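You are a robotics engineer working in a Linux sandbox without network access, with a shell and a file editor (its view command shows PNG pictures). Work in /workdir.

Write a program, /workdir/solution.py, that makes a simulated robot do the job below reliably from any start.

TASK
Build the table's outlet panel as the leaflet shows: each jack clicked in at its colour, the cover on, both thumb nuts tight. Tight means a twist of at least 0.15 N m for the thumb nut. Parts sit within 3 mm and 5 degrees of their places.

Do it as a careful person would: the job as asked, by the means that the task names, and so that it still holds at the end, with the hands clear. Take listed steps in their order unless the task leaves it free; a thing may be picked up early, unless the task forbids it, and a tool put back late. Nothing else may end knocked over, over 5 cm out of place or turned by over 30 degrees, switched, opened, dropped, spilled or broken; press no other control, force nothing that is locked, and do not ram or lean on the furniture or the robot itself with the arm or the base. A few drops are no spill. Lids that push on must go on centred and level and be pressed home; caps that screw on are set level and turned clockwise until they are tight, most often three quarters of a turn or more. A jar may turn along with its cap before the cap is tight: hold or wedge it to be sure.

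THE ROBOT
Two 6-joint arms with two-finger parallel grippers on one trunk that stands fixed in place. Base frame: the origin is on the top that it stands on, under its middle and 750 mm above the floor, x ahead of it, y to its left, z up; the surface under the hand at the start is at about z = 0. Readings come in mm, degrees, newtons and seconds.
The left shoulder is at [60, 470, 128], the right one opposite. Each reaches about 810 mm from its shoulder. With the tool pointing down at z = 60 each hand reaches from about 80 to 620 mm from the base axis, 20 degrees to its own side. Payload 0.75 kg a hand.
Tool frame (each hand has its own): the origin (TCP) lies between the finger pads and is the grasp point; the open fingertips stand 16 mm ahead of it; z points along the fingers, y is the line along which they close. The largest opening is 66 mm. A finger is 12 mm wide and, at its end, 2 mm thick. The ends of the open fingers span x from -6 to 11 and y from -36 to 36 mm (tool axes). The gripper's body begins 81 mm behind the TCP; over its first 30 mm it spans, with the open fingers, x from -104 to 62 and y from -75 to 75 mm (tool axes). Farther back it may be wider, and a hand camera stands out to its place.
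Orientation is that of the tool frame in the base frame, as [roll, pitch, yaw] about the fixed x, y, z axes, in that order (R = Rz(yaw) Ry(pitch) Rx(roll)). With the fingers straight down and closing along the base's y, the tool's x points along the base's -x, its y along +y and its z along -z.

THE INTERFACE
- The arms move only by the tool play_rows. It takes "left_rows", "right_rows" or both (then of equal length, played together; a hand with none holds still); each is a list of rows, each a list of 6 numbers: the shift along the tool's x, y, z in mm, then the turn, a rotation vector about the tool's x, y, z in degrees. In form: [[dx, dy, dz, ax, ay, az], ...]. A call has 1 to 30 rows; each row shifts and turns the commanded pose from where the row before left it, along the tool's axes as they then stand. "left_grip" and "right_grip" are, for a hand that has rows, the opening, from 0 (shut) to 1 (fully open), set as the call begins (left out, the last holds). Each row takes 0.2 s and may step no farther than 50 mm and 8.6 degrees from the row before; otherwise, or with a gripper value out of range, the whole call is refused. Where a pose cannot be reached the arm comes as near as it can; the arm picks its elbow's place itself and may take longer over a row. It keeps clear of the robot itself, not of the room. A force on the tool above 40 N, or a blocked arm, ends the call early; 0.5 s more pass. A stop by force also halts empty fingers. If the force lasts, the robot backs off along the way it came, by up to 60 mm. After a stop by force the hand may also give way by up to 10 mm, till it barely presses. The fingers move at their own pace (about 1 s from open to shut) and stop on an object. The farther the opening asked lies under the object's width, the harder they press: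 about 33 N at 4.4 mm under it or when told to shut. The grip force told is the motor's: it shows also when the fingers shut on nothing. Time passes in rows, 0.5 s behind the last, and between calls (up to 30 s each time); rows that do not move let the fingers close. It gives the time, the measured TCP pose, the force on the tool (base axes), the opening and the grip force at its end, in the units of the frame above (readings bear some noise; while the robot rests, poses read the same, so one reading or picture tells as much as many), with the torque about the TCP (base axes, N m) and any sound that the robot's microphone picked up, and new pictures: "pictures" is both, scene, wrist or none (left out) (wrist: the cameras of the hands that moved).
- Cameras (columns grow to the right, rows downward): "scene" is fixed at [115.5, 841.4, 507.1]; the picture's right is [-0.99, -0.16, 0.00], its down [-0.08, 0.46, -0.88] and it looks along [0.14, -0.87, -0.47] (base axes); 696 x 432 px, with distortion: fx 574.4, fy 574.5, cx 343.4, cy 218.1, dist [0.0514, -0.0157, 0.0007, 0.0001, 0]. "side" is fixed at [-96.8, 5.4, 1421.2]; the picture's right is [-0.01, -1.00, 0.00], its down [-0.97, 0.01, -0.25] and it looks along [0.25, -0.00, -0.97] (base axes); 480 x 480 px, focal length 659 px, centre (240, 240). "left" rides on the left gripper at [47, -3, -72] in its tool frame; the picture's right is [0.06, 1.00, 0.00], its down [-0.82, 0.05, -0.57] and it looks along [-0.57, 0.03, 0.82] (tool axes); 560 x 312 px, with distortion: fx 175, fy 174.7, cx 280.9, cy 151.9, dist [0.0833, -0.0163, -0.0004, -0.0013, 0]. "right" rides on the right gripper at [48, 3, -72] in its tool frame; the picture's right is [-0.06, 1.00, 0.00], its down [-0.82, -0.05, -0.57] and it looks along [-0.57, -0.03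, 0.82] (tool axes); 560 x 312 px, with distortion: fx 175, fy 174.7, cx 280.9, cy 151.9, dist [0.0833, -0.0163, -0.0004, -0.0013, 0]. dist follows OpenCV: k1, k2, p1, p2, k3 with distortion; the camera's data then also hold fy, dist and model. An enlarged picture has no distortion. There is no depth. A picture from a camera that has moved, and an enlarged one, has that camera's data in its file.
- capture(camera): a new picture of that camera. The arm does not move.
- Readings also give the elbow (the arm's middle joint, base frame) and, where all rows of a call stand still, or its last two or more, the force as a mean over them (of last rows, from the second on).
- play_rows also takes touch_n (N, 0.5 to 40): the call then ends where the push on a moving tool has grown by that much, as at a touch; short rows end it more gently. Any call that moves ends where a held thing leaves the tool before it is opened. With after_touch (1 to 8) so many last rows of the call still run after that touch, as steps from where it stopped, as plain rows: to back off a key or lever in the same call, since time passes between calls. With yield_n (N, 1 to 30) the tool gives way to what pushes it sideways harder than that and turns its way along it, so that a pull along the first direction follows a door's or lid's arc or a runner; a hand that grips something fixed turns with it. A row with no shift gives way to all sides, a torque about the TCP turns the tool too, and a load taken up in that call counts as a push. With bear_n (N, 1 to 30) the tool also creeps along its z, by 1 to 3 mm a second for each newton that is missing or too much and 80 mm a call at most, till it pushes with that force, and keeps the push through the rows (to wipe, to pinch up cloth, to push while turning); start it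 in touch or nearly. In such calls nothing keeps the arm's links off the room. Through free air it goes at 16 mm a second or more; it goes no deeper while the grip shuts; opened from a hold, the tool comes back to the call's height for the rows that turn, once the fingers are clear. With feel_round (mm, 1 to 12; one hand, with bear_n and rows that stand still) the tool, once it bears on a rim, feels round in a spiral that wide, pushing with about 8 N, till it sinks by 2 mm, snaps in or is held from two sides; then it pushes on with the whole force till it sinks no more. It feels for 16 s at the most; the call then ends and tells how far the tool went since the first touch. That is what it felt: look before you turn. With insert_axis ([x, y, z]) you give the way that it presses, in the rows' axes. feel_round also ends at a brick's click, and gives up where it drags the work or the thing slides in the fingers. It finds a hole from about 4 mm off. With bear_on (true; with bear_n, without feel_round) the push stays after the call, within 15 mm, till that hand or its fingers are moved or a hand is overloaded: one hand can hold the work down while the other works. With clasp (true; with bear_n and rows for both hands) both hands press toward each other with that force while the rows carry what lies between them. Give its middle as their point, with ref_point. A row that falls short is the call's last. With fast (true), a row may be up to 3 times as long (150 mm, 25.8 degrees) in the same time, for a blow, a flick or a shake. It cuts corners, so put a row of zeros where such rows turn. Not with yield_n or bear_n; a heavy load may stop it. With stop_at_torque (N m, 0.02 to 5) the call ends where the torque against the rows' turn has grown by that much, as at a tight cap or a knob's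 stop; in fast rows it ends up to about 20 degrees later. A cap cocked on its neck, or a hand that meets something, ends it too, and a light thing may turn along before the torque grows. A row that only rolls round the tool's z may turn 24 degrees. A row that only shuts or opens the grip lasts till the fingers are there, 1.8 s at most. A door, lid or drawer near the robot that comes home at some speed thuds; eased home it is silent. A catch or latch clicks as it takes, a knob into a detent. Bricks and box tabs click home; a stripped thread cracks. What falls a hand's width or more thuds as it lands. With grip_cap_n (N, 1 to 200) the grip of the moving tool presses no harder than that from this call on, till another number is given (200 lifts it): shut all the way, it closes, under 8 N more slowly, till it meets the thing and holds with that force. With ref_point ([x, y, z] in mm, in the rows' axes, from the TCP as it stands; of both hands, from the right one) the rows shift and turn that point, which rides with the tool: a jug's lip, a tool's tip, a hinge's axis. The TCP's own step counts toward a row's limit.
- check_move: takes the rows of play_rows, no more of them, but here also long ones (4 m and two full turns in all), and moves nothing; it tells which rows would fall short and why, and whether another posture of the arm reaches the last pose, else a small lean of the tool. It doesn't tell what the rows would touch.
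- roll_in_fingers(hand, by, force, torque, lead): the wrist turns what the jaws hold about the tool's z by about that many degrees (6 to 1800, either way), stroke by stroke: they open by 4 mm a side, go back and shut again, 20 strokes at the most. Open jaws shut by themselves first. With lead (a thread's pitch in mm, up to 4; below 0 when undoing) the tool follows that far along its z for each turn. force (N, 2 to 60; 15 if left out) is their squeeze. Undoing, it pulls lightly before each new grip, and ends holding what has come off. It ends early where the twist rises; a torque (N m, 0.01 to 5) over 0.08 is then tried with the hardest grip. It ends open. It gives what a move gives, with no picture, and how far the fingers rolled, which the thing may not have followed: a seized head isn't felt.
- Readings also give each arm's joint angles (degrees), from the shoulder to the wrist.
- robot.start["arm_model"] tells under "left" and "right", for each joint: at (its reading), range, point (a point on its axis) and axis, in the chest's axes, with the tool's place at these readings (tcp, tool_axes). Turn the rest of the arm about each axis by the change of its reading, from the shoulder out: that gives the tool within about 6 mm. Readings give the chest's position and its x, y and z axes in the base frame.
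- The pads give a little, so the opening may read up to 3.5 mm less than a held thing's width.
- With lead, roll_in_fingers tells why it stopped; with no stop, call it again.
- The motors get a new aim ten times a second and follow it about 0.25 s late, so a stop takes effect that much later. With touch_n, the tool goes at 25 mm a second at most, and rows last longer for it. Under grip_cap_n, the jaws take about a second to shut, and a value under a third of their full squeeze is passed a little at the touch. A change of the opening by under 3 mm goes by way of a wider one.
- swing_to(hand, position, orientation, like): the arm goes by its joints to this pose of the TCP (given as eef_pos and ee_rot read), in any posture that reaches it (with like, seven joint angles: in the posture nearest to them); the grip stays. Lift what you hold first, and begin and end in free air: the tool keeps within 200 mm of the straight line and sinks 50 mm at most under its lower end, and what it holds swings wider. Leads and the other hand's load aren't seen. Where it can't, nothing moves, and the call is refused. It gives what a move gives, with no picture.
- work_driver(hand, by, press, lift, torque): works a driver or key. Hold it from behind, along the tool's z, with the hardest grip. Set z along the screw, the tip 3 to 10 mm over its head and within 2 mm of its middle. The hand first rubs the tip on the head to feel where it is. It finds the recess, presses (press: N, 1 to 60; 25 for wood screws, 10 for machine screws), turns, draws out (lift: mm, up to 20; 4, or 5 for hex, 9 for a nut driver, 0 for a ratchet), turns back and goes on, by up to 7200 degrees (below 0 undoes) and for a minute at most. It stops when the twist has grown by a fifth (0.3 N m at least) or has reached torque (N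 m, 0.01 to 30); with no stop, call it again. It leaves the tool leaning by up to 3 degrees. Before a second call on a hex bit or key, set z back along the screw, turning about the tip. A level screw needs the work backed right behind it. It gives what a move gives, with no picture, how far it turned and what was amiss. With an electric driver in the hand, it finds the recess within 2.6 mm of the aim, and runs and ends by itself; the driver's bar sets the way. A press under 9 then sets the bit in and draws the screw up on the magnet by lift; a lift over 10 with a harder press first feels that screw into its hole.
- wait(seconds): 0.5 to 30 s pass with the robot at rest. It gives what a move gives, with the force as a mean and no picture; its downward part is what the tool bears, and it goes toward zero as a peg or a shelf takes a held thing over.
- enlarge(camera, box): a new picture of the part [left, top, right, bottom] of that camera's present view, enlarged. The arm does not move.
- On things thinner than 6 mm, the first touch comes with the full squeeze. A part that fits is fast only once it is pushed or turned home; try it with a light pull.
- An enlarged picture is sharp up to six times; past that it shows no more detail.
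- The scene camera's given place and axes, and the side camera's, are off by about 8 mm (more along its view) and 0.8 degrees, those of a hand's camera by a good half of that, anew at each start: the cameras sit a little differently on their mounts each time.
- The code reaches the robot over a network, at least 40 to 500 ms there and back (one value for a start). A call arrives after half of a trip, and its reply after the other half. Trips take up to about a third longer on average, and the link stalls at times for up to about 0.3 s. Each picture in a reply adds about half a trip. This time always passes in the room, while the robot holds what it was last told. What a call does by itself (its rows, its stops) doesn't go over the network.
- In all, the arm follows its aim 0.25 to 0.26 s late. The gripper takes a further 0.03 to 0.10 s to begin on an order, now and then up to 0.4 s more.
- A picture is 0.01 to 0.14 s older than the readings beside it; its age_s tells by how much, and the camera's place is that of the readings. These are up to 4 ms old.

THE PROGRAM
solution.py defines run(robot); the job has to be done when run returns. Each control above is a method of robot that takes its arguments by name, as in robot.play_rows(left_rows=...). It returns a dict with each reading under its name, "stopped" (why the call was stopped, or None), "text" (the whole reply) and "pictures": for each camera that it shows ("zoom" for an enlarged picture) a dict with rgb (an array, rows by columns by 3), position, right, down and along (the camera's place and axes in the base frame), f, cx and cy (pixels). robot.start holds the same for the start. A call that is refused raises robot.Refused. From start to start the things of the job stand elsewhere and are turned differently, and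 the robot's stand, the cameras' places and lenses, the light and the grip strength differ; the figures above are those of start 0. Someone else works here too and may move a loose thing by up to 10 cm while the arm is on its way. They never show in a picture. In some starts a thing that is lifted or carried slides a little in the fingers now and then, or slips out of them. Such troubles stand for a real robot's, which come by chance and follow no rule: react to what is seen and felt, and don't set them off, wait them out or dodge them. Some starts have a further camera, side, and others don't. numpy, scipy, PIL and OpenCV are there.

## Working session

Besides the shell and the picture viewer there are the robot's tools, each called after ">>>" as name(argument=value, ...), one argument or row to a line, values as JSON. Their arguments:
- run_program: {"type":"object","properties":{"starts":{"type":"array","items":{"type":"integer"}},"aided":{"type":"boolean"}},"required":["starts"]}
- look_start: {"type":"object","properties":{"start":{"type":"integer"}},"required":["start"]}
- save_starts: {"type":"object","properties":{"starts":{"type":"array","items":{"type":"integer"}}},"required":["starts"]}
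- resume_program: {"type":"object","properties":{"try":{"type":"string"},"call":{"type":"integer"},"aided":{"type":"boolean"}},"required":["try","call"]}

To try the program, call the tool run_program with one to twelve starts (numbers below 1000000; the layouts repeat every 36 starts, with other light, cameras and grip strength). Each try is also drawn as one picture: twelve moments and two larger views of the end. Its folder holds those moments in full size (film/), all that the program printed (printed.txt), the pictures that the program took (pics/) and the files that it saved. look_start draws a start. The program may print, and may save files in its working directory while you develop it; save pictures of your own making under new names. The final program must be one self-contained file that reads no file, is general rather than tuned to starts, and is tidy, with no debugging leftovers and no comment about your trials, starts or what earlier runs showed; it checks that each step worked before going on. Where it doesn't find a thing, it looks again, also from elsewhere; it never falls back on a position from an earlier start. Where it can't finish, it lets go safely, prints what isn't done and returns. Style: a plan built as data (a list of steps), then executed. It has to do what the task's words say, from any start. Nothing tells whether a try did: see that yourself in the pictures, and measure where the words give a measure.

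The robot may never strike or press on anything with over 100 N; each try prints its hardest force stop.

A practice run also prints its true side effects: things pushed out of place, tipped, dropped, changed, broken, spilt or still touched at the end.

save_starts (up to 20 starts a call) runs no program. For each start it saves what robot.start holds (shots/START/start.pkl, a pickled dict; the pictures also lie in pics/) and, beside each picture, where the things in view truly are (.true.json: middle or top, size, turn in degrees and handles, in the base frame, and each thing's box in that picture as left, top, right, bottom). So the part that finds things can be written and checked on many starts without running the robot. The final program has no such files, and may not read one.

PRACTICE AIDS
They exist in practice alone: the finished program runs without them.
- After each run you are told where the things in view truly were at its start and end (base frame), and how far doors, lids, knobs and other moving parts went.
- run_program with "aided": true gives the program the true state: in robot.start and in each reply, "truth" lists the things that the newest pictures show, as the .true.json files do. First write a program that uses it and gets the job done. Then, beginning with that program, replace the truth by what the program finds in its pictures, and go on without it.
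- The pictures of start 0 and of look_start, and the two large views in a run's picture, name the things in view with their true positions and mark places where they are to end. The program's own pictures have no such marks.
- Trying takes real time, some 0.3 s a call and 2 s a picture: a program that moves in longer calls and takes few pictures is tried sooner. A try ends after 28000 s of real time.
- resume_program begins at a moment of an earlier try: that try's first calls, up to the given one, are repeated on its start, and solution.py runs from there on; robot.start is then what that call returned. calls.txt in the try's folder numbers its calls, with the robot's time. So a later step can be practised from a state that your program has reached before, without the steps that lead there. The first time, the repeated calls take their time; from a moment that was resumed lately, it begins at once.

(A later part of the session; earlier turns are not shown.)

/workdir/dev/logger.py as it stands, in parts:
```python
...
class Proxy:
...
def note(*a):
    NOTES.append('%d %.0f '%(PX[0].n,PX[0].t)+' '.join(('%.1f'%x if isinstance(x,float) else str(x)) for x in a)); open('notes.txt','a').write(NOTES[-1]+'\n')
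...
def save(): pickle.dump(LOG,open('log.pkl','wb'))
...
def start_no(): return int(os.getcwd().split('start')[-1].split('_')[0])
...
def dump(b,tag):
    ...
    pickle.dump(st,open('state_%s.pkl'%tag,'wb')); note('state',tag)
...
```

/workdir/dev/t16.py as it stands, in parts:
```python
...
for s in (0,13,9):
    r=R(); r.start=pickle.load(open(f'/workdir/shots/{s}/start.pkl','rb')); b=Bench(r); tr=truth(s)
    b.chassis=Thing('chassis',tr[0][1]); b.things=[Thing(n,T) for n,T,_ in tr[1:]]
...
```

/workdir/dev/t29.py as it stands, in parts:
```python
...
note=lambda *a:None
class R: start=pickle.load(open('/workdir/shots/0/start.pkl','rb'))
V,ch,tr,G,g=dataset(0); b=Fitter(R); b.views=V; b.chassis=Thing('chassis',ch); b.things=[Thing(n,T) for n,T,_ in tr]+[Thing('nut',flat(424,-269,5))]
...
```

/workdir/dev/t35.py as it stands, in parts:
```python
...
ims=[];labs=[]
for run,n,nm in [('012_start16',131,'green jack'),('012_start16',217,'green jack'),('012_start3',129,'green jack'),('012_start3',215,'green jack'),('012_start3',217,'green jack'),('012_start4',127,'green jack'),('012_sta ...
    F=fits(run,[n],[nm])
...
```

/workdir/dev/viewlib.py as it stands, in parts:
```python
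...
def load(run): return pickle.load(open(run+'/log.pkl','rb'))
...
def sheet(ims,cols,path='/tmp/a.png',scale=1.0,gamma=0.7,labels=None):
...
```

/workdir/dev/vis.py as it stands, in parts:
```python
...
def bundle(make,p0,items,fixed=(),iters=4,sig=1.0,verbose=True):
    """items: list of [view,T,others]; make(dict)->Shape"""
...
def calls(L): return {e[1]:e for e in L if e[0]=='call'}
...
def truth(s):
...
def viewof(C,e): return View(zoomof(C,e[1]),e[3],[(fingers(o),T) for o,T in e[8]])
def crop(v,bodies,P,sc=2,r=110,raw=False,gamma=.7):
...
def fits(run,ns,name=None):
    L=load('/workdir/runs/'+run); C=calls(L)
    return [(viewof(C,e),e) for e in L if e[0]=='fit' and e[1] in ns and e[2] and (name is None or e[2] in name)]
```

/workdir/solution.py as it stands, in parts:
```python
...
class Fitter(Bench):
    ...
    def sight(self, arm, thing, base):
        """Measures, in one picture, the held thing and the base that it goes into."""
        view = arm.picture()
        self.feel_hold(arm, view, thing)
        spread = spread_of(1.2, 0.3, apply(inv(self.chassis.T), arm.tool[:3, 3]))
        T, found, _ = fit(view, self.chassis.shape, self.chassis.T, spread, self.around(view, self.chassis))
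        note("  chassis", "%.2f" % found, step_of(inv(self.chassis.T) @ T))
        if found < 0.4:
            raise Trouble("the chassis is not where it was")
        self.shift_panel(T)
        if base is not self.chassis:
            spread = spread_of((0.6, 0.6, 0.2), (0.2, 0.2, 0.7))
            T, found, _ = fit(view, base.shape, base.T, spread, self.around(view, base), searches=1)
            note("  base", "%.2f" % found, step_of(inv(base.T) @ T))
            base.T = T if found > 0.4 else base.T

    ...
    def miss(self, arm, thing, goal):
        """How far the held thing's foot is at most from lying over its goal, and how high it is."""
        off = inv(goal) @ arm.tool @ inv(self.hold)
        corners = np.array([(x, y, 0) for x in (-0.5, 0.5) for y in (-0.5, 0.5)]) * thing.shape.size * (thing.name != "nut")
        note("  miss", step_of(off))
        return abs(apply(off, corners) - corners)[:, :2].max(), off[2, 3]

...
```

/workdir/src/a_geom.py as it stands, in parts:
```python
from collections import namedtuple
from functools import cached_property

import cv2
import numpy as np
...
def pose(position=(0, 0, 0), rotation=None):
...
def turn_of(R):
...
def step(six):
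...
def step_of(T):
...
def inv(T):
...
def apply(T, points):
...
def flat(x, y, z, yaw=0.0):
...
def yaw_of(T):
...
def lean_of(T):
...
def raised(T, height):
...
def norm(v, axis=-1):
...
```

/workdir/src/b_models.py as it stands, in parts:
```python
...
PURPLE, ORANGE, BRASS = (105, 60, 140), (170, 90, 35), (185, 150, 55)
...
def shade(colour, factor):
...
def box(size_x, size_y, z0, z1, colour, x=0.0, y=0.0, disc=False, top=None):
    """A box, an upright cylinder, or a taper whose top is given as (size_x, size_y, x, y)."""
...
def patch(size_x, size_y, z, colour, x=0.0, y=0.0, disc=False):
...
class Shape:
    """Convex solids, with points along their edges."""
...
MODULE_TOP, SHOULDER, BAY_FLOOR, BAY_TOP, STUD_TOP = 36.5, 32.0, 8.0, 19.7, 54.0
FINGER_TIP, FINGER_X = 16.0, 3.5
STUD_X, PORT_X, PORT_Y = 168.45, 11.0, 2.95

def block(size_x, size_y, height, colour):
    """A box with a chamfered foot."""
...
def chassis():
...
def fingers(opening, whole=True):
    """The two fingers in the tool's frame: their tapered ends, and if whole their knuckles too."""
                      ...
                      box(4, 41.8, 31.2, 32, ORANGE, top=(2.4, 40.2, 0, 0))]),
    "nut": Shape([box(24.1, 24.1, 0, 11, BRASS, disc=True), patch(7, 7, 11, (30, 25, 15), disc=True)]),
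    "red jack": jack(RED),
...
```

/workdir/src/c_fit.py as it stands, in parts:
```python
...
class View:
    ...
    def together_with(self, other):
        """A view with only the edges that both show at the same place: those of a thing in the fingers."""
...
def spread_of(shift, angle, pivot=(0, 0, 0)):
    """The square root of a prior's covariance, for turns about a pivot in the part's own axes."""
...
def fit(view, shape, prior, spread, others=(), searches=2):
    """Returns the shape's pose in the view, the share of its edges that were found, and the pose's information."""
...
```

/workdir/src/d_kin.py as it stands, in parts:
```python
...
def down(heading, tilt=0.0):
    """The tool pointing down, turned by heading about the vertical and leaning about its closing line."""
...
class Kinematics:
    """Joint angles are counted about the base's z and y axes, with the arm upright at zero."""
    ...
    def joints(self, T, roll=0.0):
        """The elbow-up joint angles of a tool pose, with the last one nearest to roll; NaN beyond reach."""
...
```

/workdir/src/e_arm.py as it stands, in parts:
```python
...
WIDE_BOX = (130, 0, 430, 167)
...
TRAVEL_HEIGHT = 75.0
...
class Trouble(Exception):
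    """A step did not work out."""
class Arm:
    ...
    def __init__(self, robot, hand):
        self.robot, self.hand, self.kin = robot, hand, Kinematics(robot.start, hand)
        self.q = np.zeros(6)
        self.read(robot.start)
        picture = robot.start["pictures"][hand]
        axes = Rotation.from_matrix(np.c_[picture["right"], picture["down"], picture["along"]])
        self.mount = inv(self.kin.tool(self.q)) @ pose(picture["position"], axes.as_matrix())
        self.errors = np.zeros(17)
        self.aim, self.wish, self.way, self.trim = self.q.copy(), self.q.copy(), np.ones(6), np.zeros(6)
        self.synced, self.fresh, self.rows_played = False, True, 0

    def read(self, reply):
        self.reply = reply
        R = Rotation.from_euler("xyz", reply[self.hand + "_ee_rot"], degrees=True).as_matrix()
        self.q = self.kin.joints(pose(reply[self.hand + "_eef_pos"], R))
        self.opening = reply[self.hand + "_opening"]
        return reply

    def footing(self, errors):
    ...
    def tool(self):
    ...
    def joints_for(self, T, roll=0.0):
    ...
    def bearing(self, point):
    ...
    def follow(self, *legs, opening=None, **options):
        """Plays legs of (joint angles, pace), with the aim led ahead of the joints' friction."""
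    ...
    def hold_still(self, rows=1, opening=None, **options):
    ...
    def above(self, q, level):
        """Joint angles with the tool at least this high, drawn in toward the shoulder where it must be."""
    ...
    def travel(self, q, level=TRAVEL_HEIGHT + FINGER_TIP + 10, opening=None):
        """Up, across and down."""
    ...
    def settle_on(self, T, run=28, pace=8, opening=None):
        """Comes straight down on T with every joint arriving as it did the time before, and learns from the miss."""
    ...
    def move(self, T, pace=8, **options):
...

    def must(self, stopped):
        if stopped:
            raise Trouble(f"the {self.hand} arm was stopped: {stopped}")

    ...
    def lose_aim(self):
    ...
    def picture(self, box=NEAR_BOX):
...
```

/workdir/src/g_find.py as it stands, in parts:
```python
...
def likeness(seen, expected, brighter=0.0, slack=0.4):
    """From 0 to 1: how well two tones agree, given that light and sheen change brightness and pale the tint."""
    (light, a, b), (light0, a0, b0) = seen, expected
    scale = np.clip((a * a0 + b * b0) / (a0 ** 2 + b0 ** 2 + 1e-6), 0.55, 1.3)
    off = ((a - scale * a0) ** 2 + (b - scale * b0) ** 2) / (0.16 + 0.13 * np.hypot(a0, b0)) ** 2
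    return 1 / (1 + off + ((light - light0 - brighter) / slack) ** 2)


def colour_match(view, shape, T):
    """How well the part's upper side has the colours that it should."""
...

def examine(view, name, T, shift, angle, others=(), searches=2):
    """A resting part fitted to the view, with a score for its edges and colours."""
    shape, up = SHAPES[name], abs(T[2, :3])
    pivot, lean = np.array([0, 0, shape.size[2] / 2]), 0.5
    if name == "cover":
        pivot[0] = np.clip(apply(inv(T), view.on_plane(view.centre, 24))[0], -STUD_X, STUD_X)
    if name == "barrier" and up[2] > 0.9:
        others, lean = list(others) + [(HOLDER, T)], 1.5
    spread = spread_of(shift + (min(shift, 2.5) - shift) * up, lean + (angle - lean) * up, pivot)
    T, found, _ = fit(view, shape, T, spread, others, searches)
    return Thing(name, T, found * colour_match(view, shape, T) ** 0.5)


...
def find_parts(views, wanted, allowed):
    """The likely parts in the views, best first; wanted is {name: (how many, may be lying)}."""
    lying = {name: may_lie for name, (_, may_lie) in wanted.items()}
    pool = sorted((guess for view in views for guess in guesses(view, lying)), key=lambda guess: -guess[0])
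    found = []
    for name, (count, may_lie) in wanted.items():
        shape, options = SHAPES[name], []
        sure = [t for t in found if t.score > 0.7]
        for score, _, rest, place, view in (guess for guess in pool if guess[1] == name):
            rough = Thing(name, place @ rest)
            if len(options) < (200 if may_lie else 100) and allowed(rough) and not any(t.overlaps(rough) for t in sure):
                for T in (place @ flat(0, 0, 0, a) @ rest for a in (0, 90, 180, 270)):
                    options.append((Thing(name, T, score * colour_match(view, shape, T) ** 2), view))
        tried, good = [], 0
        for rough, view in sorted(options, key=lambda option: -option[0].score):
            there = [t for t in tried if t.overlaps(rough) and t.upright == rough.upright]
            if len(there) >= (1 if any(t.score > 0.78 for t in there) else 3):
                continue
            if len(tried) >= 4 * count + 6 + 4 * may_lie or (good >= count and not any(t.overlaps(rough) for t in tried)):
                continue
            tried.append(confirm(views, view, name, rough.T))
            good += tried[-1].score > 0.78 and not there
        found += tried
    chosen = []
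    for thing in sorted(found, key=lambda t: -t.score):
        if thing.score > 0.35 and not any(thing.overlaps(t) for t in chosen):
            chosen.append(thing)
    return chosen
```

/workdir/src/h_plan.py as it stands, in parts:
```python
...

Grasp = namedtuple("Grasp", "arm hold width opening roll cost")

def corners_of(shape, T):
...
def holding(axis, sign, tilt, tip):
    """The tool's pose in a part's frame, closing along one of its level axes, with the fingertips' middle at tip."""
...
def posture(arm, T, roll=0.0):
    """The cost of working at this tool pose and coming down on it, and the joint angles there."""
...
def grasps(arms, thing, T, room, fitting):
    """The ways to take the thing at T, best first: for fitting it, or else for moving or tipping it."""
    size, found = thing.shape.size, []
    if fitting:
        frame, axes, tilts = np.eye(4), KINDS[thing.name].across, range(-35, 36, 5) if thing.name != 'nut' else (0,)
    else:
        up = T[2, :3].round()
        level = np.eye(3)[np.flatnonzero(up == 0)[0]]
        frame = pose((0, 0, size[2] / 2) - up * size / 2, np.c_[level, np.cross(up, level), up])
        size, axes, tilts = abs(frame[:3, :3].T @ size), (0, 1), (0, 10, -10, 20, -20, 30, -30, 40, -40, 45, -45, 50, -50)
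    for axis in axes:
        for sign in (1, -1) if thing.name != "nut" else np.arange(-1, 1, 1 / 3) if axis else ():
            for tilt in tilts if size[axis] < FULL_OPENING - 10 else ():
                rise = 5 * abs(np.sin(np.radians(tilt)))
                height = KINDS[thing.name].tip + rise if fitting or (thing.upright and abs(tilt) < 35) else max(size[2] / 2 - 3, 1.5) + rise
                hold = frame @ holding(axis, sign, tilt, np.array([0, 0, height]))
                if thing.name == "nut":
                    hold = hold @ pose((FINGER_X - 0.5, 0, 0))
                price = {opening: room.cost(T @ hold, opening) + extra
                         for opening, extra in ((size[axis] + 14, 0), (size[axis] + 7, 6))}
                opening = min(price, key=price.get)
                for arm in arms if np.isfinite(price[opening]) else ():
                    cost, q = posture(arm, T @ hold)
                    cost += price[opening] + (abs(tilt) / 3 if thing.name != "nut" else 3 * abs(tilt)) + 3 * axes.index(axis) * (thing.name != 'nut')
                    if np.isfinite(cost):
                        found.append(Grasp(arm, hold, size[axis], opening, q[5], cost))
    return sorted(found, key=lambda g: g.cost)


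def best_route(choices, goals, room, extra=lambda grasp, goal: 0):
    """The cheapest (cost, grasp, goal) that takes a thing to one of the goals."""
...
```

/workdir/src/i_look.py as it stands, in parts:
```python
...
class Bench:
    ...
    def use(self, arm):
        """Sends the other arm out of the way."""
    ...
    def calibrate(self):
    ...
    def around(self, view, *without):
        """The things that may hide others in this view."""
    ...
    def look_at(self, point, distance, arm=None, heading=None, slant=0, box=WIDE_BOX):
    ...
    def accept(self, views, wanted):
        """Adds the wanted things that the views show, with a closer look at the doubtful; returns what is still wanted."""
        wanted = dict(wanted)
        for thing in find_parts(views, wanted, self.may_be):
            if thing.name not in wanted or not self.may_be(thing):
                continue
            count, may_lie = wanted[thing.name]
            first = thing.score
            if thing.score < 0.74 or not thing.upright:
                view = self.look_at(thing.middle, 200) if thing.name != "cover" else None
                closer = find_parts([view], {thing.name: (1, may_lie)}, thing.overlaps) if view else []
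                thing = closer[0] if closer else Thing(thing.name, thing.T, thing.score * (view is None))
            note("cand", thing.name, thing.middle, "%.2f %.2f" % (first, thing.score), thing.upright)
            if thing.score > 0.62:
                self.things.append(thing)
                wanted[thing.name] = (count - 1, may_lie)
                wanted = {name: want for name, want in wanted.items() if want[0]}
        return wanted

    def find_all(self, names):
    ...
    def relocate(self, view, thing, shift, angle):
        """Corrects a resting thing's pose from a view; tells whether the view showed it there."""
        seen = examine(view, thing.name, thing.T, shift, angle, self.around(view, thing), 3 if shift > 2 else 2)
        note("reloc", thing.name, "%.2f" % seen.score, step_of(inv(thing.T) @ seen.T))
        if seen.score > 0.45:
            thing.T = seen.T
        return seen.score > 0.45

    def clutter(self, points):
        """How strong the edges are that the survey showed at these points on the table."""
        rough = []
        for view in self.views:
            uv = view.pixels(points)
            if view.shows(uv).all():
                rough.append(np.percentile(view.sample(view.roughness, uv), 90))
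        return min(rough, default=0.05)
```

View /tmp/a.png

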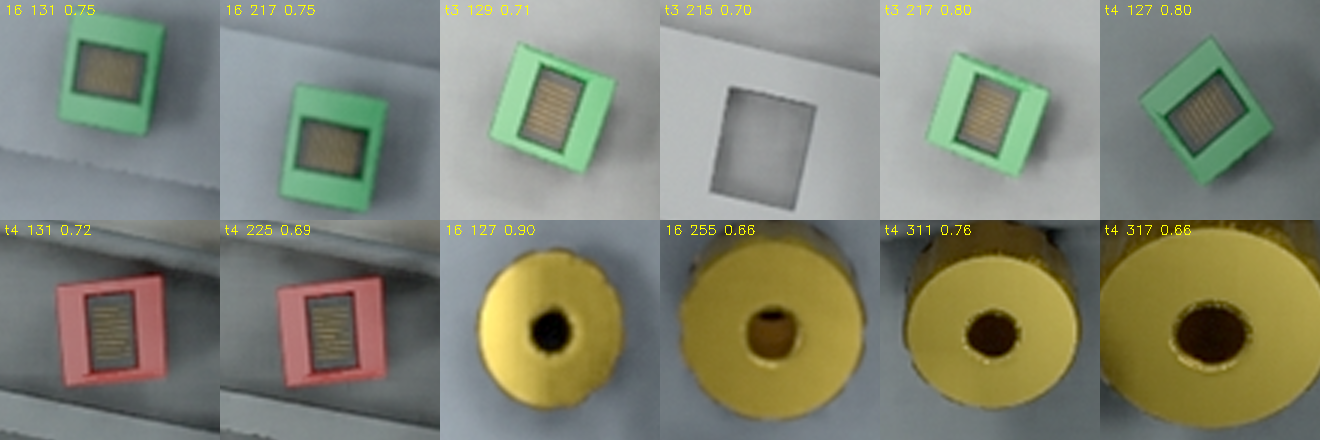

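```bash
cd /workdir/dev && cat > t36.py <<'E'
from vis import *
st=pickle.load(open('/workdir/shots/0/start.pkl','rb'))
for s in range(18):
    st=pickle.load(open(f'/workdir/shots/{s}/start.pkl','rb')); K=[Kinematics(st,h) for h in('left','right')]
    ch=[T for n,T,_ in truth(s) if n=='chassis'][0]; out=[]
    for x in(-STUD_X,STUD_X):
        p=apply(ch,(x,0,0)); p[2]=STUD_TOP+3+16+5
        out.append([(round(norm(p[:2]-k.shoulder[:2])),np.round(k.joints(pose(p,down(0)))[2],0)) for k in K])
    print(s,ch[:2,3],round(yaw_of(ch)),[min(o) for o in out])
print(K[0].low,K[0].high)
items=[]
for run in ('012_start16','012_start4'):
    L=load('/workdir/runs/'+run); C=calls(L); seen=set()
    for e in L:
        if e[0]=='fit' and e[2]=='nut' and e[5][1]>.55 and e[1]>230 and e[1] not in seen: seen.add(e[1]); items.append([viewof(C,e),e[5][0],[],np.diag([1e-2,1e-2,1,3,3,1])])
print(len(items))
mk=lambda p:Shape([box(p['d'],p['d'],0,p['h'],BRASS,disc=True),patch(p['o'],p['o'],p['h'],(30,25,15),disc=True)])
p=bundle(mk,dict(d=24.1,h=11.5,o=7),items,iters=6)
sheet([crop(v,[(mk(p),T)],apply(T,(0,0,6)),3,160) for v,T,_,_ in items][:8],4,gamma=1)
E
python3 t36.py
```

```text
0 [400. -20.] -90 [(468, np.float64(83.0)), (441, np.float64(91.0))]
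1 [430. -27.] -82 [(479, np.float64(79.0)), (481, np.float64(79.0))]
2 [390. -30.] -86 [(460, np.float64(85.0)), (437, np.float64(92.0))]
3 [400. -70.] -90 [(504, np.float64(71.0)), (411, np.float64(99.0))]
4 [346. -70.] -90 [(469, np.float64(83.0)), (368, np.float64(109.0))]
5 [430. -22.] -91 [(494, np.float64(74.0)), (461, np.float64(85.0))]
6 [398. -22.] -95 [(479, np.float64(79.0)), (428, np.float64(94.0))]
7 [337. -70.] -87 [(458, np.float64(86.0)), (368, np.float64(109.0))]
8 [408. -22.] -91 [(477, np.float64(80.0)), (444, np.float64(90.0))]
9 [349. -80.] -92 [(482, np.float64(78.0)), (360, np.float64(111.0))]
10 [384. -22.] -89 [(456, np.float64(86.0)), (430, np.float64(94.0))]
11 [376. -32.] -90 [(459, np.float64(85.0)), (415, np.float64(98.0))]
12 [401. -61.] -90 [(498, np.float64(73.0)), (417, np.float64(97.0))]
13 [ 361. -165.] -85 [(548, np.float64(52.0)), (344, np.float64(115.0))]
14 [350. -70.] -90 [(471, np.float64(82.0)), (371, np.float64(109.0))]
15 [409. -30.] -89 [(479, np.float64(79.0)), (445, np.float64(90.0))]
16 [397. -25.] -90 [(469, np.float64(82.0)), (436, np.float64(92.0))]
17 [393. -14.] -87 [(453, np.float64(87.0)), (447, np.float64(89.0))]
[-175. -104.    2. -175. -105. -175.] [175.  70. 178. 175. 126. 175.]
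9
rms 0.45 d=24.11(0.11) h=11.64(0.20) o=7.48(0.06)
```

View /tmp/a.png

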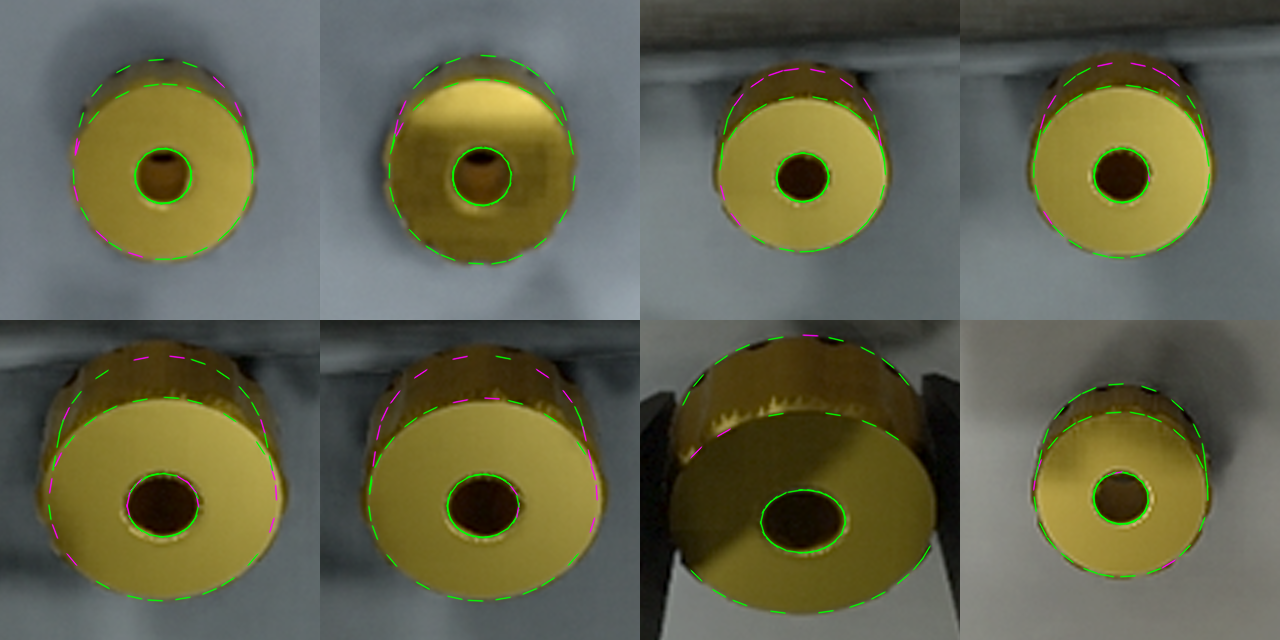

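```bash
cd /workdir/dev && cat > t36.py <<'E'
from vis import *
items=[]
for run in ('012_start16','012_start4'):
    L=load('/workdir/runs/'+run); C=calls(L); seen=set()
    for e in L:
        if e[0]=='fit' and e[2]=='nut' and e[5][1]>.55 and e[1]>230 and e[1] not in seen: seen.add(e[1]); items.append([viewof(C,e),e[5][0],[],np.diag([1e-2,1e-2,1,3,3,1])])
mk=lambda p:Shape([box(p['d'],p['d'],0,p['c'],shade(BRASS,.8),disc=True),box(p['t'],p['t'],p['c'],p['h'],BRASS,disc=True),patch(p['o'],p['o'],p['h'],(30,25,15),disc=True)])
p=bundle(mk,dict(d=25.2,t=23.8,c=11.2,h=12.2,o=7.4),items,iters=6)
for sh in (mk(p),Shape([box(25,25,0,12,BRASS,disc=True),patch(7.5,7.5,12,(30,25,15),disc=True)]),Shape([box(24.4,24.4,0,12,BRASS,disc=True),patch(7.5,7.5,12,(30,25,15),disc=True)]),Shape([box(25.4,25.4,0,0.05,shade(BRASS,.55),disc=True),box(24,24,0,12,BRASS,disc=True),patch(7.5,7.5,12,(30,25,15),disc=True)])):
    R=[fit(v,sh,T,spread_of(1.5,.5)) for v,T,_,_ in items]
    print(np.array([r[1] for r in R]),np.array([r[0][2,3] for r in R]))
E
python3 t36.py; grep -n -A12 "ROUTE nut" ../runs/012_start4/notes.txt | grep -v "File\|\^\|  *self\|raise\|grasp," | cut -c1-150 | head -30
```

```text
rms 0.44 d=24.48(0.11) t=24.32(0.11) c=11.90(0.22) h=11.89(0.22) o=7.40(1.00)
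[0.88 0.94 0.75 0.8  0.84 0.8  0.87 0.93 0.9 ] [ 7.38  7.53  3.47  3.16  5.86  4.8  16.93  3.73  2.37]
[0.91 0.93 0.65 0.62 0.76 0.76 0.92 0.87 0.69] [ 6.58  7.16  3.79  3.13  5.34  4.89 15.77  2.78  1.91]
[0.93 0.93 0.69 0.83 0.85 0.77 0.9  0.97 0.89] [ 7.21  7.72  3.56  3.23  6.27  5.7  16.71  3.67  2.21]
[0.75 0.82 0.86 0.84 0.87 0.81 0.97 0.76 0.74] [ 7.31  7.89  4.09  3.81  6.1   5.31 16.02  3.23  2.52]
124:307 601 ROUTE nut right 0 24.1 5 True [ 354.4 -239.1]
125-311 611 reloc nut 0.68 [-5.3 -0.1  2.   0.  -0.  -0. ]
126-313 614 reloc nut 0.40 [-0.4  0.2  0.6  0.  -0.  -0. ]
127-313 614 FAIL Traceback (most recent call last):
129-    elif n=='nut': screw(b,t,x)
--
141:313 614 ROUTE nut right 0 24.1 4 False [150.   0.]
142-315 623 reloc nut 0.57 [ 0.5  0.   0.2 -0.   0.  -0. ]
143-317 627 reloc nut 0.54 [-0.8  0.1  0.7 -0.  -0.1 -0. ]
144-317 627 over [-0.5  0.8  1.6 -0.1 -0.1 -0.3]
145-319 630 reloc nut 0.51 [ 0.2 -0.  -0.2 -0.  -0.   0. ]
146-319 630 over [-0.5  0.  -0.  -0.4 -0.1 -0.2]
147-322 636 shut 23.5 24.1 [ 1.2 -0.1 -0.1  0.3 -0.1  0.3] [ 0.4 -0.1  0.5 -0.1  0.2 -0. ]
148-328 646   wide 0.42 0.70 [-2.   0.1  5.5  0.  -7.8 -0. ]
149-328 646   hold 0.70 [0. 0. 0. 0. 0. 0.]
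150:332 658 ROUTE nut left 0 24.1 8 True [354.   97.8]
151-335 667 reloc nut 0.53 [-3.1  0.3  2.4 -0.  -0.  -0. ]
152-337 670 reloc nut 0.33 [ 1.5 -0.3  1.6  0.1 -0.  -0. ]
153-337 670 FAIL Traceback (most recent call last):
155-    elif n=='nut': screw(b,t,x)
```

```bash
cd /workdir && python3 - <<'E'
import re
def sub(f,a,b,n=1):
    s=open(f).read(); assert s.count(a)>=1,(f,a); open(f,'w').write(s.replace(a,b) if n==0 else s.replace(a,b,n))
sub('src/b_models.py','''Shape([box(24.1, 24.1, 0, 11, BRASS, disc=True), patch(7, 7, 11, (30, 25, 15), disc=True)])''','''Shape([box(24.4, 24.4, 0, 12, BRASS, disc=True), patch(7.5, 7.5, 12, (30, 25, 15), disc=True)])''')
sub('src/b_models.py','''STUD_X, PORT_X, PORT_Y = 168.45, 11.0, 2.95''','''STUD_X, PORT_X, PORT_Y, PORT_FLOOR, COVER_TOP = 168.45, 11.0, 2.95, 19.0, 43.7''')
sub('src/g_find.py','''    scale = np.clip((a * a0 + b * b0) / (a0 ** 2 + b0 ** 2 + 1e-6), 0.55, 1.3)
    off = ((a - scale * a0) ** 2 + (b - scale * b0) ** 2) / (0.16 + 0.13 * np.hypot(a0, b0)) ** 2''','''    scale = np.clip((a * a0 + b * b0) / (a0 ** 2 + b0 ** 2 + 1e-6), 0.5, 1.55)
    off = ((a - scale * a0) ** 2 + (b - scale * b0) ** 2) / (0.15 + 0.12 * scale * np.hypot(a0, b0)) ** 2''')
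sub('src/g_find.py','''def examine(view, name, T, shift, angle, others=(), searches=2):''','''def examine(view, name, T, shift, angle, others=(), searches=2, colour_weight=0.5):''')
sub('src/g_find.py','''found * colour_match(view, shape, T) ** 0.5)''','''found * colour_match(view, shape, T) ** colour_weight)''')
sub('src/g_find.py','''    for thing in sorted(found, key=lambda t: -t.score):''','''    for thing in sorted(found, key=lambda t: -t.score - 0.05 * t.upright):''')
sub('src/i_look.py','''self.around(view, thing), 3 if shift > 2 else 2)''','''self.around(view, thing), 3 if shift > 2 else 2, 0.25)''')
sub('src/i_look.py','''view = self.look_at(thing.middle, 200) if''','''view = self.look_at(thing.middle, 200, slant=20) if''')
sub('src/e_arm.py','''        self.q = np.zeros(6)
''','''        self.heard = ""
''')
sub('src/e_arm.py','''        self.opening = reply[self.hand + "_opening"]
''','''        self.opening = reply[self.hand + "_opening"]
        self.heard += str(reply.get("heard") or "")
''')
E
cat > src/j_work.py <<'E'
# ---------------------------------------------------------------- handling the parts

FIRM_HOLD = (0.5, 0.25, 0.6, 0.4, 0.4, 0.3)
SLID_HOLD = (3, 0.3, 3, 0.4, 5, 0.4)


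def in_part(spread, hold):
    """A spread given in the tool's axes, about the fingertips, as one in the held part's axes."""
    R, tip = hold[:3, :3], apply(hold, (FINGER_X, 0, FINGER_TIP - 4))
    turns = R * np.array(spread[3:])
    return np.block([[R * np.array(spread[:3]), np.cross(tip, np.radians(turns).T).T], [np.zeros((3, 3)), turns]])


class Handler(Bench):
    """Takes parts up and moves them. hold is the tool's pose in the held part's frame."""

    def __init__(self, robot):
        super().__init__(robot)
        self.held = self.grasp = self.gripped = self.hold = None

    def pick(self, thing, grasp):
        arm, top = grasp.arm, corners_of(thing.shape, thing.T)[:, 2].max()
        rough, fine = (4, 3), (1.5, 1)
        if thing.name == "cover":
            end = min((apply(thing.T, (x, 0, 24)) for x in (-150, 150)), key=lambda p: arm.bearing(p)[1])
            self.expect(self.look_at(end, 190, arm), thing, 4, 1)
            rough, fine = (1, 0.5), (0.5, 0.3)
        self.use(arm)
        over = top + 8 - apply(thing.T @ grasp.hold, (FINGER_X, 0, FINGER_TIP))[2]
        arm.travel(arm.joints_for(raised(thing.T @ grasp.hold, over + 43)), opening=grasp.opening + 20)
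        self.expect(arm.picture(WIDE_BOX), thing, *rough)
        for _ in range(4):
            arm.settle_on(raised(thing.T @ grasp.hold, over), 20, opening=grasp.opening)
            self.expect(arm.picture(), thing, *fine)
            miss = inv(raised(thing.T @ grasp.hold, over)) @ arm.tool
            note("over", step_of(miss))
            if norm(miss[:2, 3]) < KINDS[thing.name].aim and norm(turn_of(miss[:3, :3])) < 2:
                break
        arm.must(arm.move(thing.T @ grasp.hold, 5))
        before = arm.tool
        arm.hold_still(1, opening=0)
        arm.hold_still(2)
        note("shut", arm.opening, grasp.width, step_of(inv(thing.T @ grasp.hold) @ before), step_of(inv(before) @ arm.tool))
        if abs(arm.opening + 1 - grasp.width) > 3.5:
            raise Trouble(f"the fingers did not close on the {thing.name}")
        self.held, self.grasp = thing, grasp
        self.gripped = self.hold = grasp.hold @ step(step_of(inv(thing.T @ grasp.hold) @ arm.tool) * (1, 0, 1, 0, 1, 0))
        arm.must(arm.lift())

    def hover(self, T, height):
        """Carries the held thing over T, and finds from two pictures how it sits in the fingers."""
        arm, thing = self.grasp.arm, self.held
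        depth = self.hold[2, 3] if thing.upright else 30
        arm.travel(arm.joints_for(raised(T @ self.hold, height + 32)), TRAVEL_HEIGHT + depth + 5)
        far = arm.picture()
        arm.settle_on(raised(T @ self.hold, height), 20)
        near = arm.picture()
        found = self.feel_hold(near.together_with(far), may_have_slid=True)
        return far, near, found

    def feel_hold(self, view, may_have_slid=False):
        """Updates the hold from a view; returns how well that shows the thing."""
        arm, thing = self.grasp.arm, self.held
        prior = arm.tool @ inv(self.gripped)
        T, found, _ = fit(view, thing.shape, prior, in_part(FIRM_HOLD, self.gripped), searches=0)
        if may_have_slid:
            slid, better, _ = fit(view, thing.shape, prior, in_part(SLID_HOLD, self.gripped), searches=3)
            note("  wide", "%.2f %.2f" % (found, better), step_of(inv(prior) @ slid))
            if better > found + 0.02 + 0.1 * (thing.name == "cover"):
                T, found, self.gripped = slid, better, inv(slid) @ arm.tool
        if found > 0.5:
            self.hold, thing.T = inv(T) @ arm.tool, T
        note("  hold", "%.2f" % found, step_of(inv(self.gripped) @ self.hold))
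        return found

    def let_go(self):
        arm, thing = self.grasp.arm, self.held
        thing.T, self.held = arm.tool @ inv(self.hold), None
        arm.follow((arm.q, 5))
        arm.hold_still(3, opening=self.grasp.width + 7)
        arm.must(arm.lift())

    def set_down(self, T):
        arm, thing = self.grasp.arm, self.held
        self.hover(T, 14)
        arm.must(arm.move(raised(T @ self.hold, -4), 3))
        note("set", step_of(inv(T) @ arm.tool @ inv(self.hold)))
        self.let_go()
        thing.T = pose((*thing.T[:2, 3], T[2, 3]), T[:3, :3])

    def spots(self, thing):
        """Clear places on the table, those first that both arms reach well."""
        room = self.room(thing)
        ring = np.array([(r * np.cos(a), r * np.sin(a), 4) for r in (0, 15) for a in np.arange(0, 6, 1.0)])
        disc = np.array([(x, y, 2) for x in range(-32, 33, 3) for y in range(-32, 33, 3) if np.hypot(x, y) < 33])
        spots = []
        for x in range(110, 500, 20):
            for y in range(-200, 201, 20):
                gap = min(room.gap(ring + (x, y, 0) + (0, 0, 12)), room.leaflet - x - 30)
                if gap > 25 and room.gap(ring + (x, y, 0)) > 9:
                    spots.append((max(arm.bearing((x, y))[1] for arm in self.arms) - 2 * min(gap, 34) + max(0, 170 - np.hypot(x, y)), x, y))
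        for _, x, y in sorted(spots):
            if self.clutter(disc + (x, y, 0)) < 0.02:
                yield x, y

    def route(self, thing, goals):
        """The next (grasp, place, whether that is one of the goals) on the thing's way."""
        room = self.room(thing)
        direct = best_route(grasps(self.arms, thing, thing.T, room, True), goals, room) if thing.upright else (np.inf, None, None)
        if direct[0] < 45:
            return direct[1:] + (True,)
        best, choices = direct + (True,), grasps(self.arms, thing, thing.T, room, thing.name == "nut")
        for _, (x, y) in zip(range(6), self.spots(thing)):
            for yaw in range(0, 360, 30):
                stop = flat(x, y, 0, yaw)
                cost, grasp, _ = best_route(choices, [stop], room)
                if cost + 15 < best[0]:
                    cost += 15 + best_route(grasps(self.arms, thing, stop, room, True), goals, room)[0]
                    best = (cost, grasp, stop, False) if cost < best[0] else best
            if np.isfinite(best[0]) and best[0] < 70:
                break
        if best[1] is None:
            raise Trouble(f"there is no way to take the {thing.name}")
        return best[1:]

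    def fetch(self, thing, base, seat):
        """Takes the thing up in the way that suits its seat; returns the seat as turned."""
        for _ in range(4):
            self.shift_panel(self.calibration.chassis)
            grasp, goal, last = self.route(thing, [base.T @ seat @ flat(0, 0, 0, a) for a in KINDS[thing.name].turns])
            note("ROUTE", thing.name, grasp.arm.hand, round(lean_of(grasp.hold) - 180), grasp.width, round(grasp.cost), last, goal[:2, 3])
            self.pick(thing, grasp)
            if last:
                return inv(base.T) @ goal
            self.set_down(goal)
        raise Trouble(f"the {thing.name} could not be brought within reach")
E
cat > src/k_fit.py <<'E'
# ---------------------------------------------------------------- fitting the parts

NUT_TORQUE, NUT_LEAD = 0.3, 1.0


class Fitter(Handler):
    """The actions of the plan. Each takes a thing, the base that it goes on, and its seat in the base's frame."""

    def sight(self, view, base):
        """Measures where the panel lies in the frame of the arm that took this view."""
        spread = spread_of(1.2, 0.3, apply(inv(self.chassis.T), self.busy.tool[:3, 3]))
        T, found, _ = fit(view, self.chassis.shape, self.chassis.T, spread, self.around(view, self.chassis))
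        note("  chassis", "%.2f" % found, step_of(inv(self.chassis.T) @ T))
        if found < 0.4:
            raise Trouble("the chassis is not where it was")
        self.shift_panel(T)
        if base is not self.chassis:
            spread = spread_of((0.6, 0.6, 0.2), (0.2, 0.2, 0.7))
            T, found, _ = fit(view, base.shape, base.T, spread, self.around(view, base), searches=1)
            note("  base", "%.2f" % found, step_of(inv(base.T) @ T))
            base.T = T if found > 0.4 else base.T

    def miss(self, goal):
        """How far the held thing's foot is at most from lying over its goal, and how high it is."""
        off = inv(goal) @ self.busy.tool @ inv(self.hold)
        corners = np.array([(x, y, 0) for x in (-0.5, 0.5) for y in (-0.5, 0.5)]) * self.held.shape.size * (self.held.name != "nut")
        note("  miss", step_of(off))
        return abs(apply(off, corners) - corners)[:, :2].max(), off[2, 3]

    def line_up(self, base, seat):
        """Brings the held thing just over its seat; tells whether the pictures show it there."""
        arm, kind = self.busy, KINDS[self.held.name]
        self.shift_panel(self.calibration.chassis)
        far, near, clearest = self.hover(base.T @ seat, kind.clear + 8)
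        if clearest < 0.5:
            return False
        self.sight(near, base)
        for attempt in range(7):
            arm.settle_on(raised(base.T @ seat @ self.hold, kind.entry + 5), max(20, kind.clear - kind.entry))
            view = arm.picture()
            if self.feel_hold(view.together_with(far)) < max(clearest - 0.25, 0.5):
                return False
            self.sight(view, base)
            if self.miss(base.T @ seat)[0] < 0.7 + 0.15 * attempt:
                return True
        return False

    def lower_into(self, base, seat):
        """Brings the held thing down into its seat."""
        arm, name = self.busy, self.held.name
        for _ in range(4):
            if self.line_up(base, seat):
                stopped = arm.move(raised(base.T @ seat @ self.hold, -2), 3)
                note("down", name, arm.reply[arm.hand + "_force"], stopped)
                if self.miss(base.T @ seat)[1] < KINDS[name].home:
                    return
                arm.must(arm.lift())
        raise Trouble(f"the {name} does not go in")

    def check_seat(self, view, thing, base, seat):
        """Marks the thing as fitted if the view shows it in its seat."""
        thing.T = base.T @ seat
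        self.sight(view, base)
        thing.T = base.T @ seat
        self.expect(view, thing, 2.5, 2)
        off = step_of(inv(base.T @ seat) @ thing.T)
        note("SEATED", thing.name, off)
        if norm(off[:2]) > 2 or abs(off[2]) > 2.8 or norm(off[3:]) > 4.5:
            raise Trouble(f"the {thing.name} is not in its seat")
        thing.T, thing.fitted = base.T @ seat, True

    def insert(self, thing, base, seat):
        seat = self.fetch(thing, base, seat)
        self.lower_into(base, seat)
        self.let_go()
        self.check_seat(self.busy.picture(), thing, base, seat)

    def push_until_click(self, T):
        """Leads the tool ever farther beyond T, so that it pushes ever harder."""
        arm = self.busy
        for beyond in (0, 4, 8, 12):
            if "snap" in arm.heard or arm.move(raised(T, -beyond), 3):
                break
            note("push", beyond, step_of(inv(T) @ arm.tool)[:3], arm.reply[arm.hand + "_force"], arm.heard)
        return "snap" in arm.heard

    def press(self, top):
        """Presses on a jack's top with both fingertips."""
        options = []
        for arm, sign, tilt in product(self.arms, (1, -1), range(-30, 31, 5)):
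            hold = holding(1, sign, tilt, np.zeros(3))
            lowest = min((apply(hold, (FINGER_X + x, 0, FINGER_TIP)) for x in (-5, 5)), key=lambda p: p[2])
            T = top @ pose(-lowest * (0.7 if tilt else 0, 0, 1)) @ hold
            options.append((posture(arm, T)[0] + abs(tilt) / 3 + 5 * (arm is not self.busy), arm, T))
        _, arm, T = min(options, key=lambda option: option[0])
        self.use(arm)
        arm.travel(arm.joints_for(raised(T, 40)), opening=10.6)
        for _ in range(2):
            arm.settle_on(raised(T, 10), 20)
        arm.heard = ""
        self.push_until_click(raised(T, -4))
        arm.must(arm.lift())
        arm.hold_still(3, opening=30)

    def click_in(self, thing, base, seat):
        seat = self.fetch(thing, base, seat)
        self.busy.heard = ""
        self.lower_into(base, seat)
        clicked = self.push_until_click(raised(base.T @ seat @ self.hold, -4))
        self.let_go()
        if not clicked:
            note("PRESS")
            self.press(raised(base.T @ seat, thing.shape.size[2]))
        self.check_seat(self.busy.picture(), thing, base, seat)

    def screw_on(self, thing, base, seat):
        start = self.fetch(thing, base, raised(seat, STUD_TOP - COVER_TOP))
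        arm = self.busy
        self.lower_into(base, start)
        z = lambda: step_of(inv(base.T @ start) @ arm.tool @ inv(self.hold))
        for d in (-5, -8, -11, -14):
            arm.move(raised(base.T @ start @ self.hold, d), 3)
            note("nut down", d, z(), arm.reply[arm.hand + "_force"])
            if z()[2] - d > 4.5:
                break
        arm.picture()
        for k in range(8):
            r = arm.read(self.robot.roll_in_fingers(hand=arm.hand, by=180 if k < 2 else 720, force=15, torque=NUT_TORQUE, lead=NUT_LEAD))
            note("roll", z(), r['text'][:330].replace('\n', ' '), [(a, c) for a, c in r.items() if 'left' not in a and 'right' not in a and a not in ('text', 'pictures') and 'chest' not in a])
            arm.picture()
            if r["stopped"]:
                break
        self.held = None
        arm.lose_aim()
        arm.must(arm.lift())
        self.check_seat(arm.picture(), thing, base, seat)
E
python3 - <<'E'
def sub(f,a,b,n=1):
    s=open(f).read(); assert s.count(a)>=1,(f,a); open(f,'w').write(s.replace(a,b) if n==0 else s.replace(a,b,n))
sub('/workdir/src/a_geom.py','from functools import cached_property\n','from functools import cached_property\nfrom itertools import product\n')
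sub('/workdir/src/e_arm.py','''    def must(self, stopped):''','''    def lift(self):
        """Straight up from where the tool is, slowly at first."""
        slow = self.above(self.q, self.tool[2, 3] + 20)
        return self.follow((slow, 5), (self.above(self.q, self.tool[2, 3] + 50), 15))

    def must(self, stopped):''')
sub('/workdir/src/h_plan.py',open('/workdir/src/h_plan.py').read().split('Grasp = namedtuple')[0].split('\n',2)[2],'''# tip: how high the fingertips hold the part for fitting it; across: the axes along which they may close then,
# with their costs; turns: the turns under which it is the same; aim: how well the fingers must be centred on it.
# Heights above its seat: clear of its neighbours; entry, where it may first touch; home, under which it is in.
Kind = namedtuple("Kind", "tip across turns aim clear entry home")
MODULE = Kind(17, {1: 0}, (0, 180), 1.5, 40, 12, 4)
JACK = Kind(21, {1: 0, 0: 5}, (0, 180), 1.5, 20, 18, 10)
KINDS = dict.fromkeys(("mains", "fuse", "charger", "video", "blank"), MODULE) | {
    "white carrier": MODULE._replace(turns=(0,)), "black carrier": MODULE._replace(turns=(0,)),
    "barrier": MODULE._replace(across={0: 0, 1: 25}, clear=16), "end block": MODULE._replace(clear=48, entry=46),
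    "red jack": JACK, "yellow jack": JACK, "blue jack": JACK, "green jack": JACK,
    "cover": Kind(8, {1: 0}, (0, 180), 1.5, 36, 22, 4), "nut": Kind(3, {1: 0}, tuple(range(0, 360, 30)), 0.8, 2, 0, 4)}

''')
sub('/workdir/src/h_plan.py','abs(frame[:3, :3].T @ size), (0, 1), (0, 10,','abs(frame[:3, :3].T @ size), {0: 0, 1: 0}, (0, 10,')
sub('/workdir/src/h_plan.py','''for sign in (1, -1) if thing.name != "nut" else np.arange(-1, 1, 1 / 3) if axis else ():''','''for sign in (1, -1) if thing.name != "nut" else np.arange(-1, 3, 1 / 3):''')
sub('/workdir/src/h_plan.py','''(abs(tilt) / 3 if thing.name != "nut" else 3 * abs(tilt)) + 3 * axes.index(axis) * (thing.name != 'nut')''','''abs(tilt) / 3 + axes[axis]''')
sub('/workdir/src/i_look.py','''    def clutter(self''','''    def expect(self, view, thing, shift, angle):
        if view is None or not self.relocate(view, thing, shift, angle):
            raise Trouble(f"the {thing.name} is not where it was expected")

    def shift_panel(self, T):
        """Takes a new pose of the chassis for all that is fitted to it."""
        change = T @ inv(self.chassis.T)
        for thing in self.things:
            thing.T = change @ thing.T if thing.fitted else thing.T
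        self.chassis.T = T

    def clutter(self''')
E
cat > src/z_plan.py <<'E'
# ---------------------------------------------------------------- the plan

Step = namedtuple("Step", "action part base seat")
PLAN = [
    Step(Fitter.insert, "barrier", "chassis", (0, 0, BAY_FLOOR)),
    Step(Fitter.insert, "mains", "chassis", (-124.4, 0, BAY_FLOOR)),
    Step(Fitter.insert, "mains", "chassis", (-76.9, 0, BAY_FLOOR)),
    Step(Fitter.insert, "fuse", "chassis", (-40.65, 0, BAY_FLOOR)),
    Step(Fitter.insert, "charger", "chassis", (-15.65, 0, BAY_FLOOR)),
    Step(Fitter.insert, "video", "chassis", (15.65, 0, BAY_FLOOR)),
    Step(Fitter.insert, "blank", "chassis", (135.65, 0, BAY_FLOOR)),
    Step(Fitter.insert, "white carrier", "chassis", (51.9, 0, BAY_FLOOR)),
    Step(Fitter.insert, "black carrier", "chassis", (99.4, 0, BAY_FLOOR)),
    Step(Fitter.click_in, "red jack", "white carrier", (-PORT_X, PORT_Y, PORT_FLOOR)),
    Step(Fitter.click_in, "yellow jack", "white carrier", (PORT_X, PORT_Y, PORT_FLOOR)),
    Step(Fitter.click_in, "blue jack", "black carrier", (-PORT_X, PORT_Y, PORT_FLOOR)),
    Step(Fitter.click_in, "green jack", "black carrier", (PORT_X, PORT_Y, PORT_FLOOR)),
    Step(Fitter.insert, "end block", "chassis", (STUD_X, 0, BAY_FLOOR)),
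    Step(Fitter.insert, "end block", "chassis", (-STUD_X, 0, BAY_FLOOR)),
    Step(Fitter.insert, "cover", "chassis", (0, 0, BAY_TOP)),
    Step(Fitter.screw_on, "nut", "chassis", (STUD_X, 0, COVER_TOP)),
    Step(Fitter.screw_on, "nut", "chassis", (-STUD_X, 0, COVER_TOP)),
]
E
cat > dev/e9.py <<'E'
def run(robot):
    robot=Proxy(robot); t0=time.time(); s=start_no()
    b=Fitter(robot)
    try:
        b.calibrate(); print('missing',b.find_all([p.part for p in PLAN])); dump(b,'cal')
    except Exception: print(traceback.format_exc()[-500:]); save(); return
    for i in {0:range(18),4:[13,14,15,16,17],16:[13,14,15,16,17],3:[7,8,9,10,11,12]}[s]:
        p=PLAN[i]
        try:
            t=[t for t in b.things if t.name==p.part and not t.fitted][0]
            p.action(b,t,[t for t in b.things+[b.chassis] if t.name==p.base][0],flat(*p.seat))
            dump(b,i)
        except Exception:
            print(i,traceback.format_exc()[-100:]); note('FAIL',traceback.format_exc()[-300:])
            if b.held: break
    print('t',robot.t,round(time.time()-t0),round(time.process_time()))
    save()
E
dev/build.sh e9.py
```

```text
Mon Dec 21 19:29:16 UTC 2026
```

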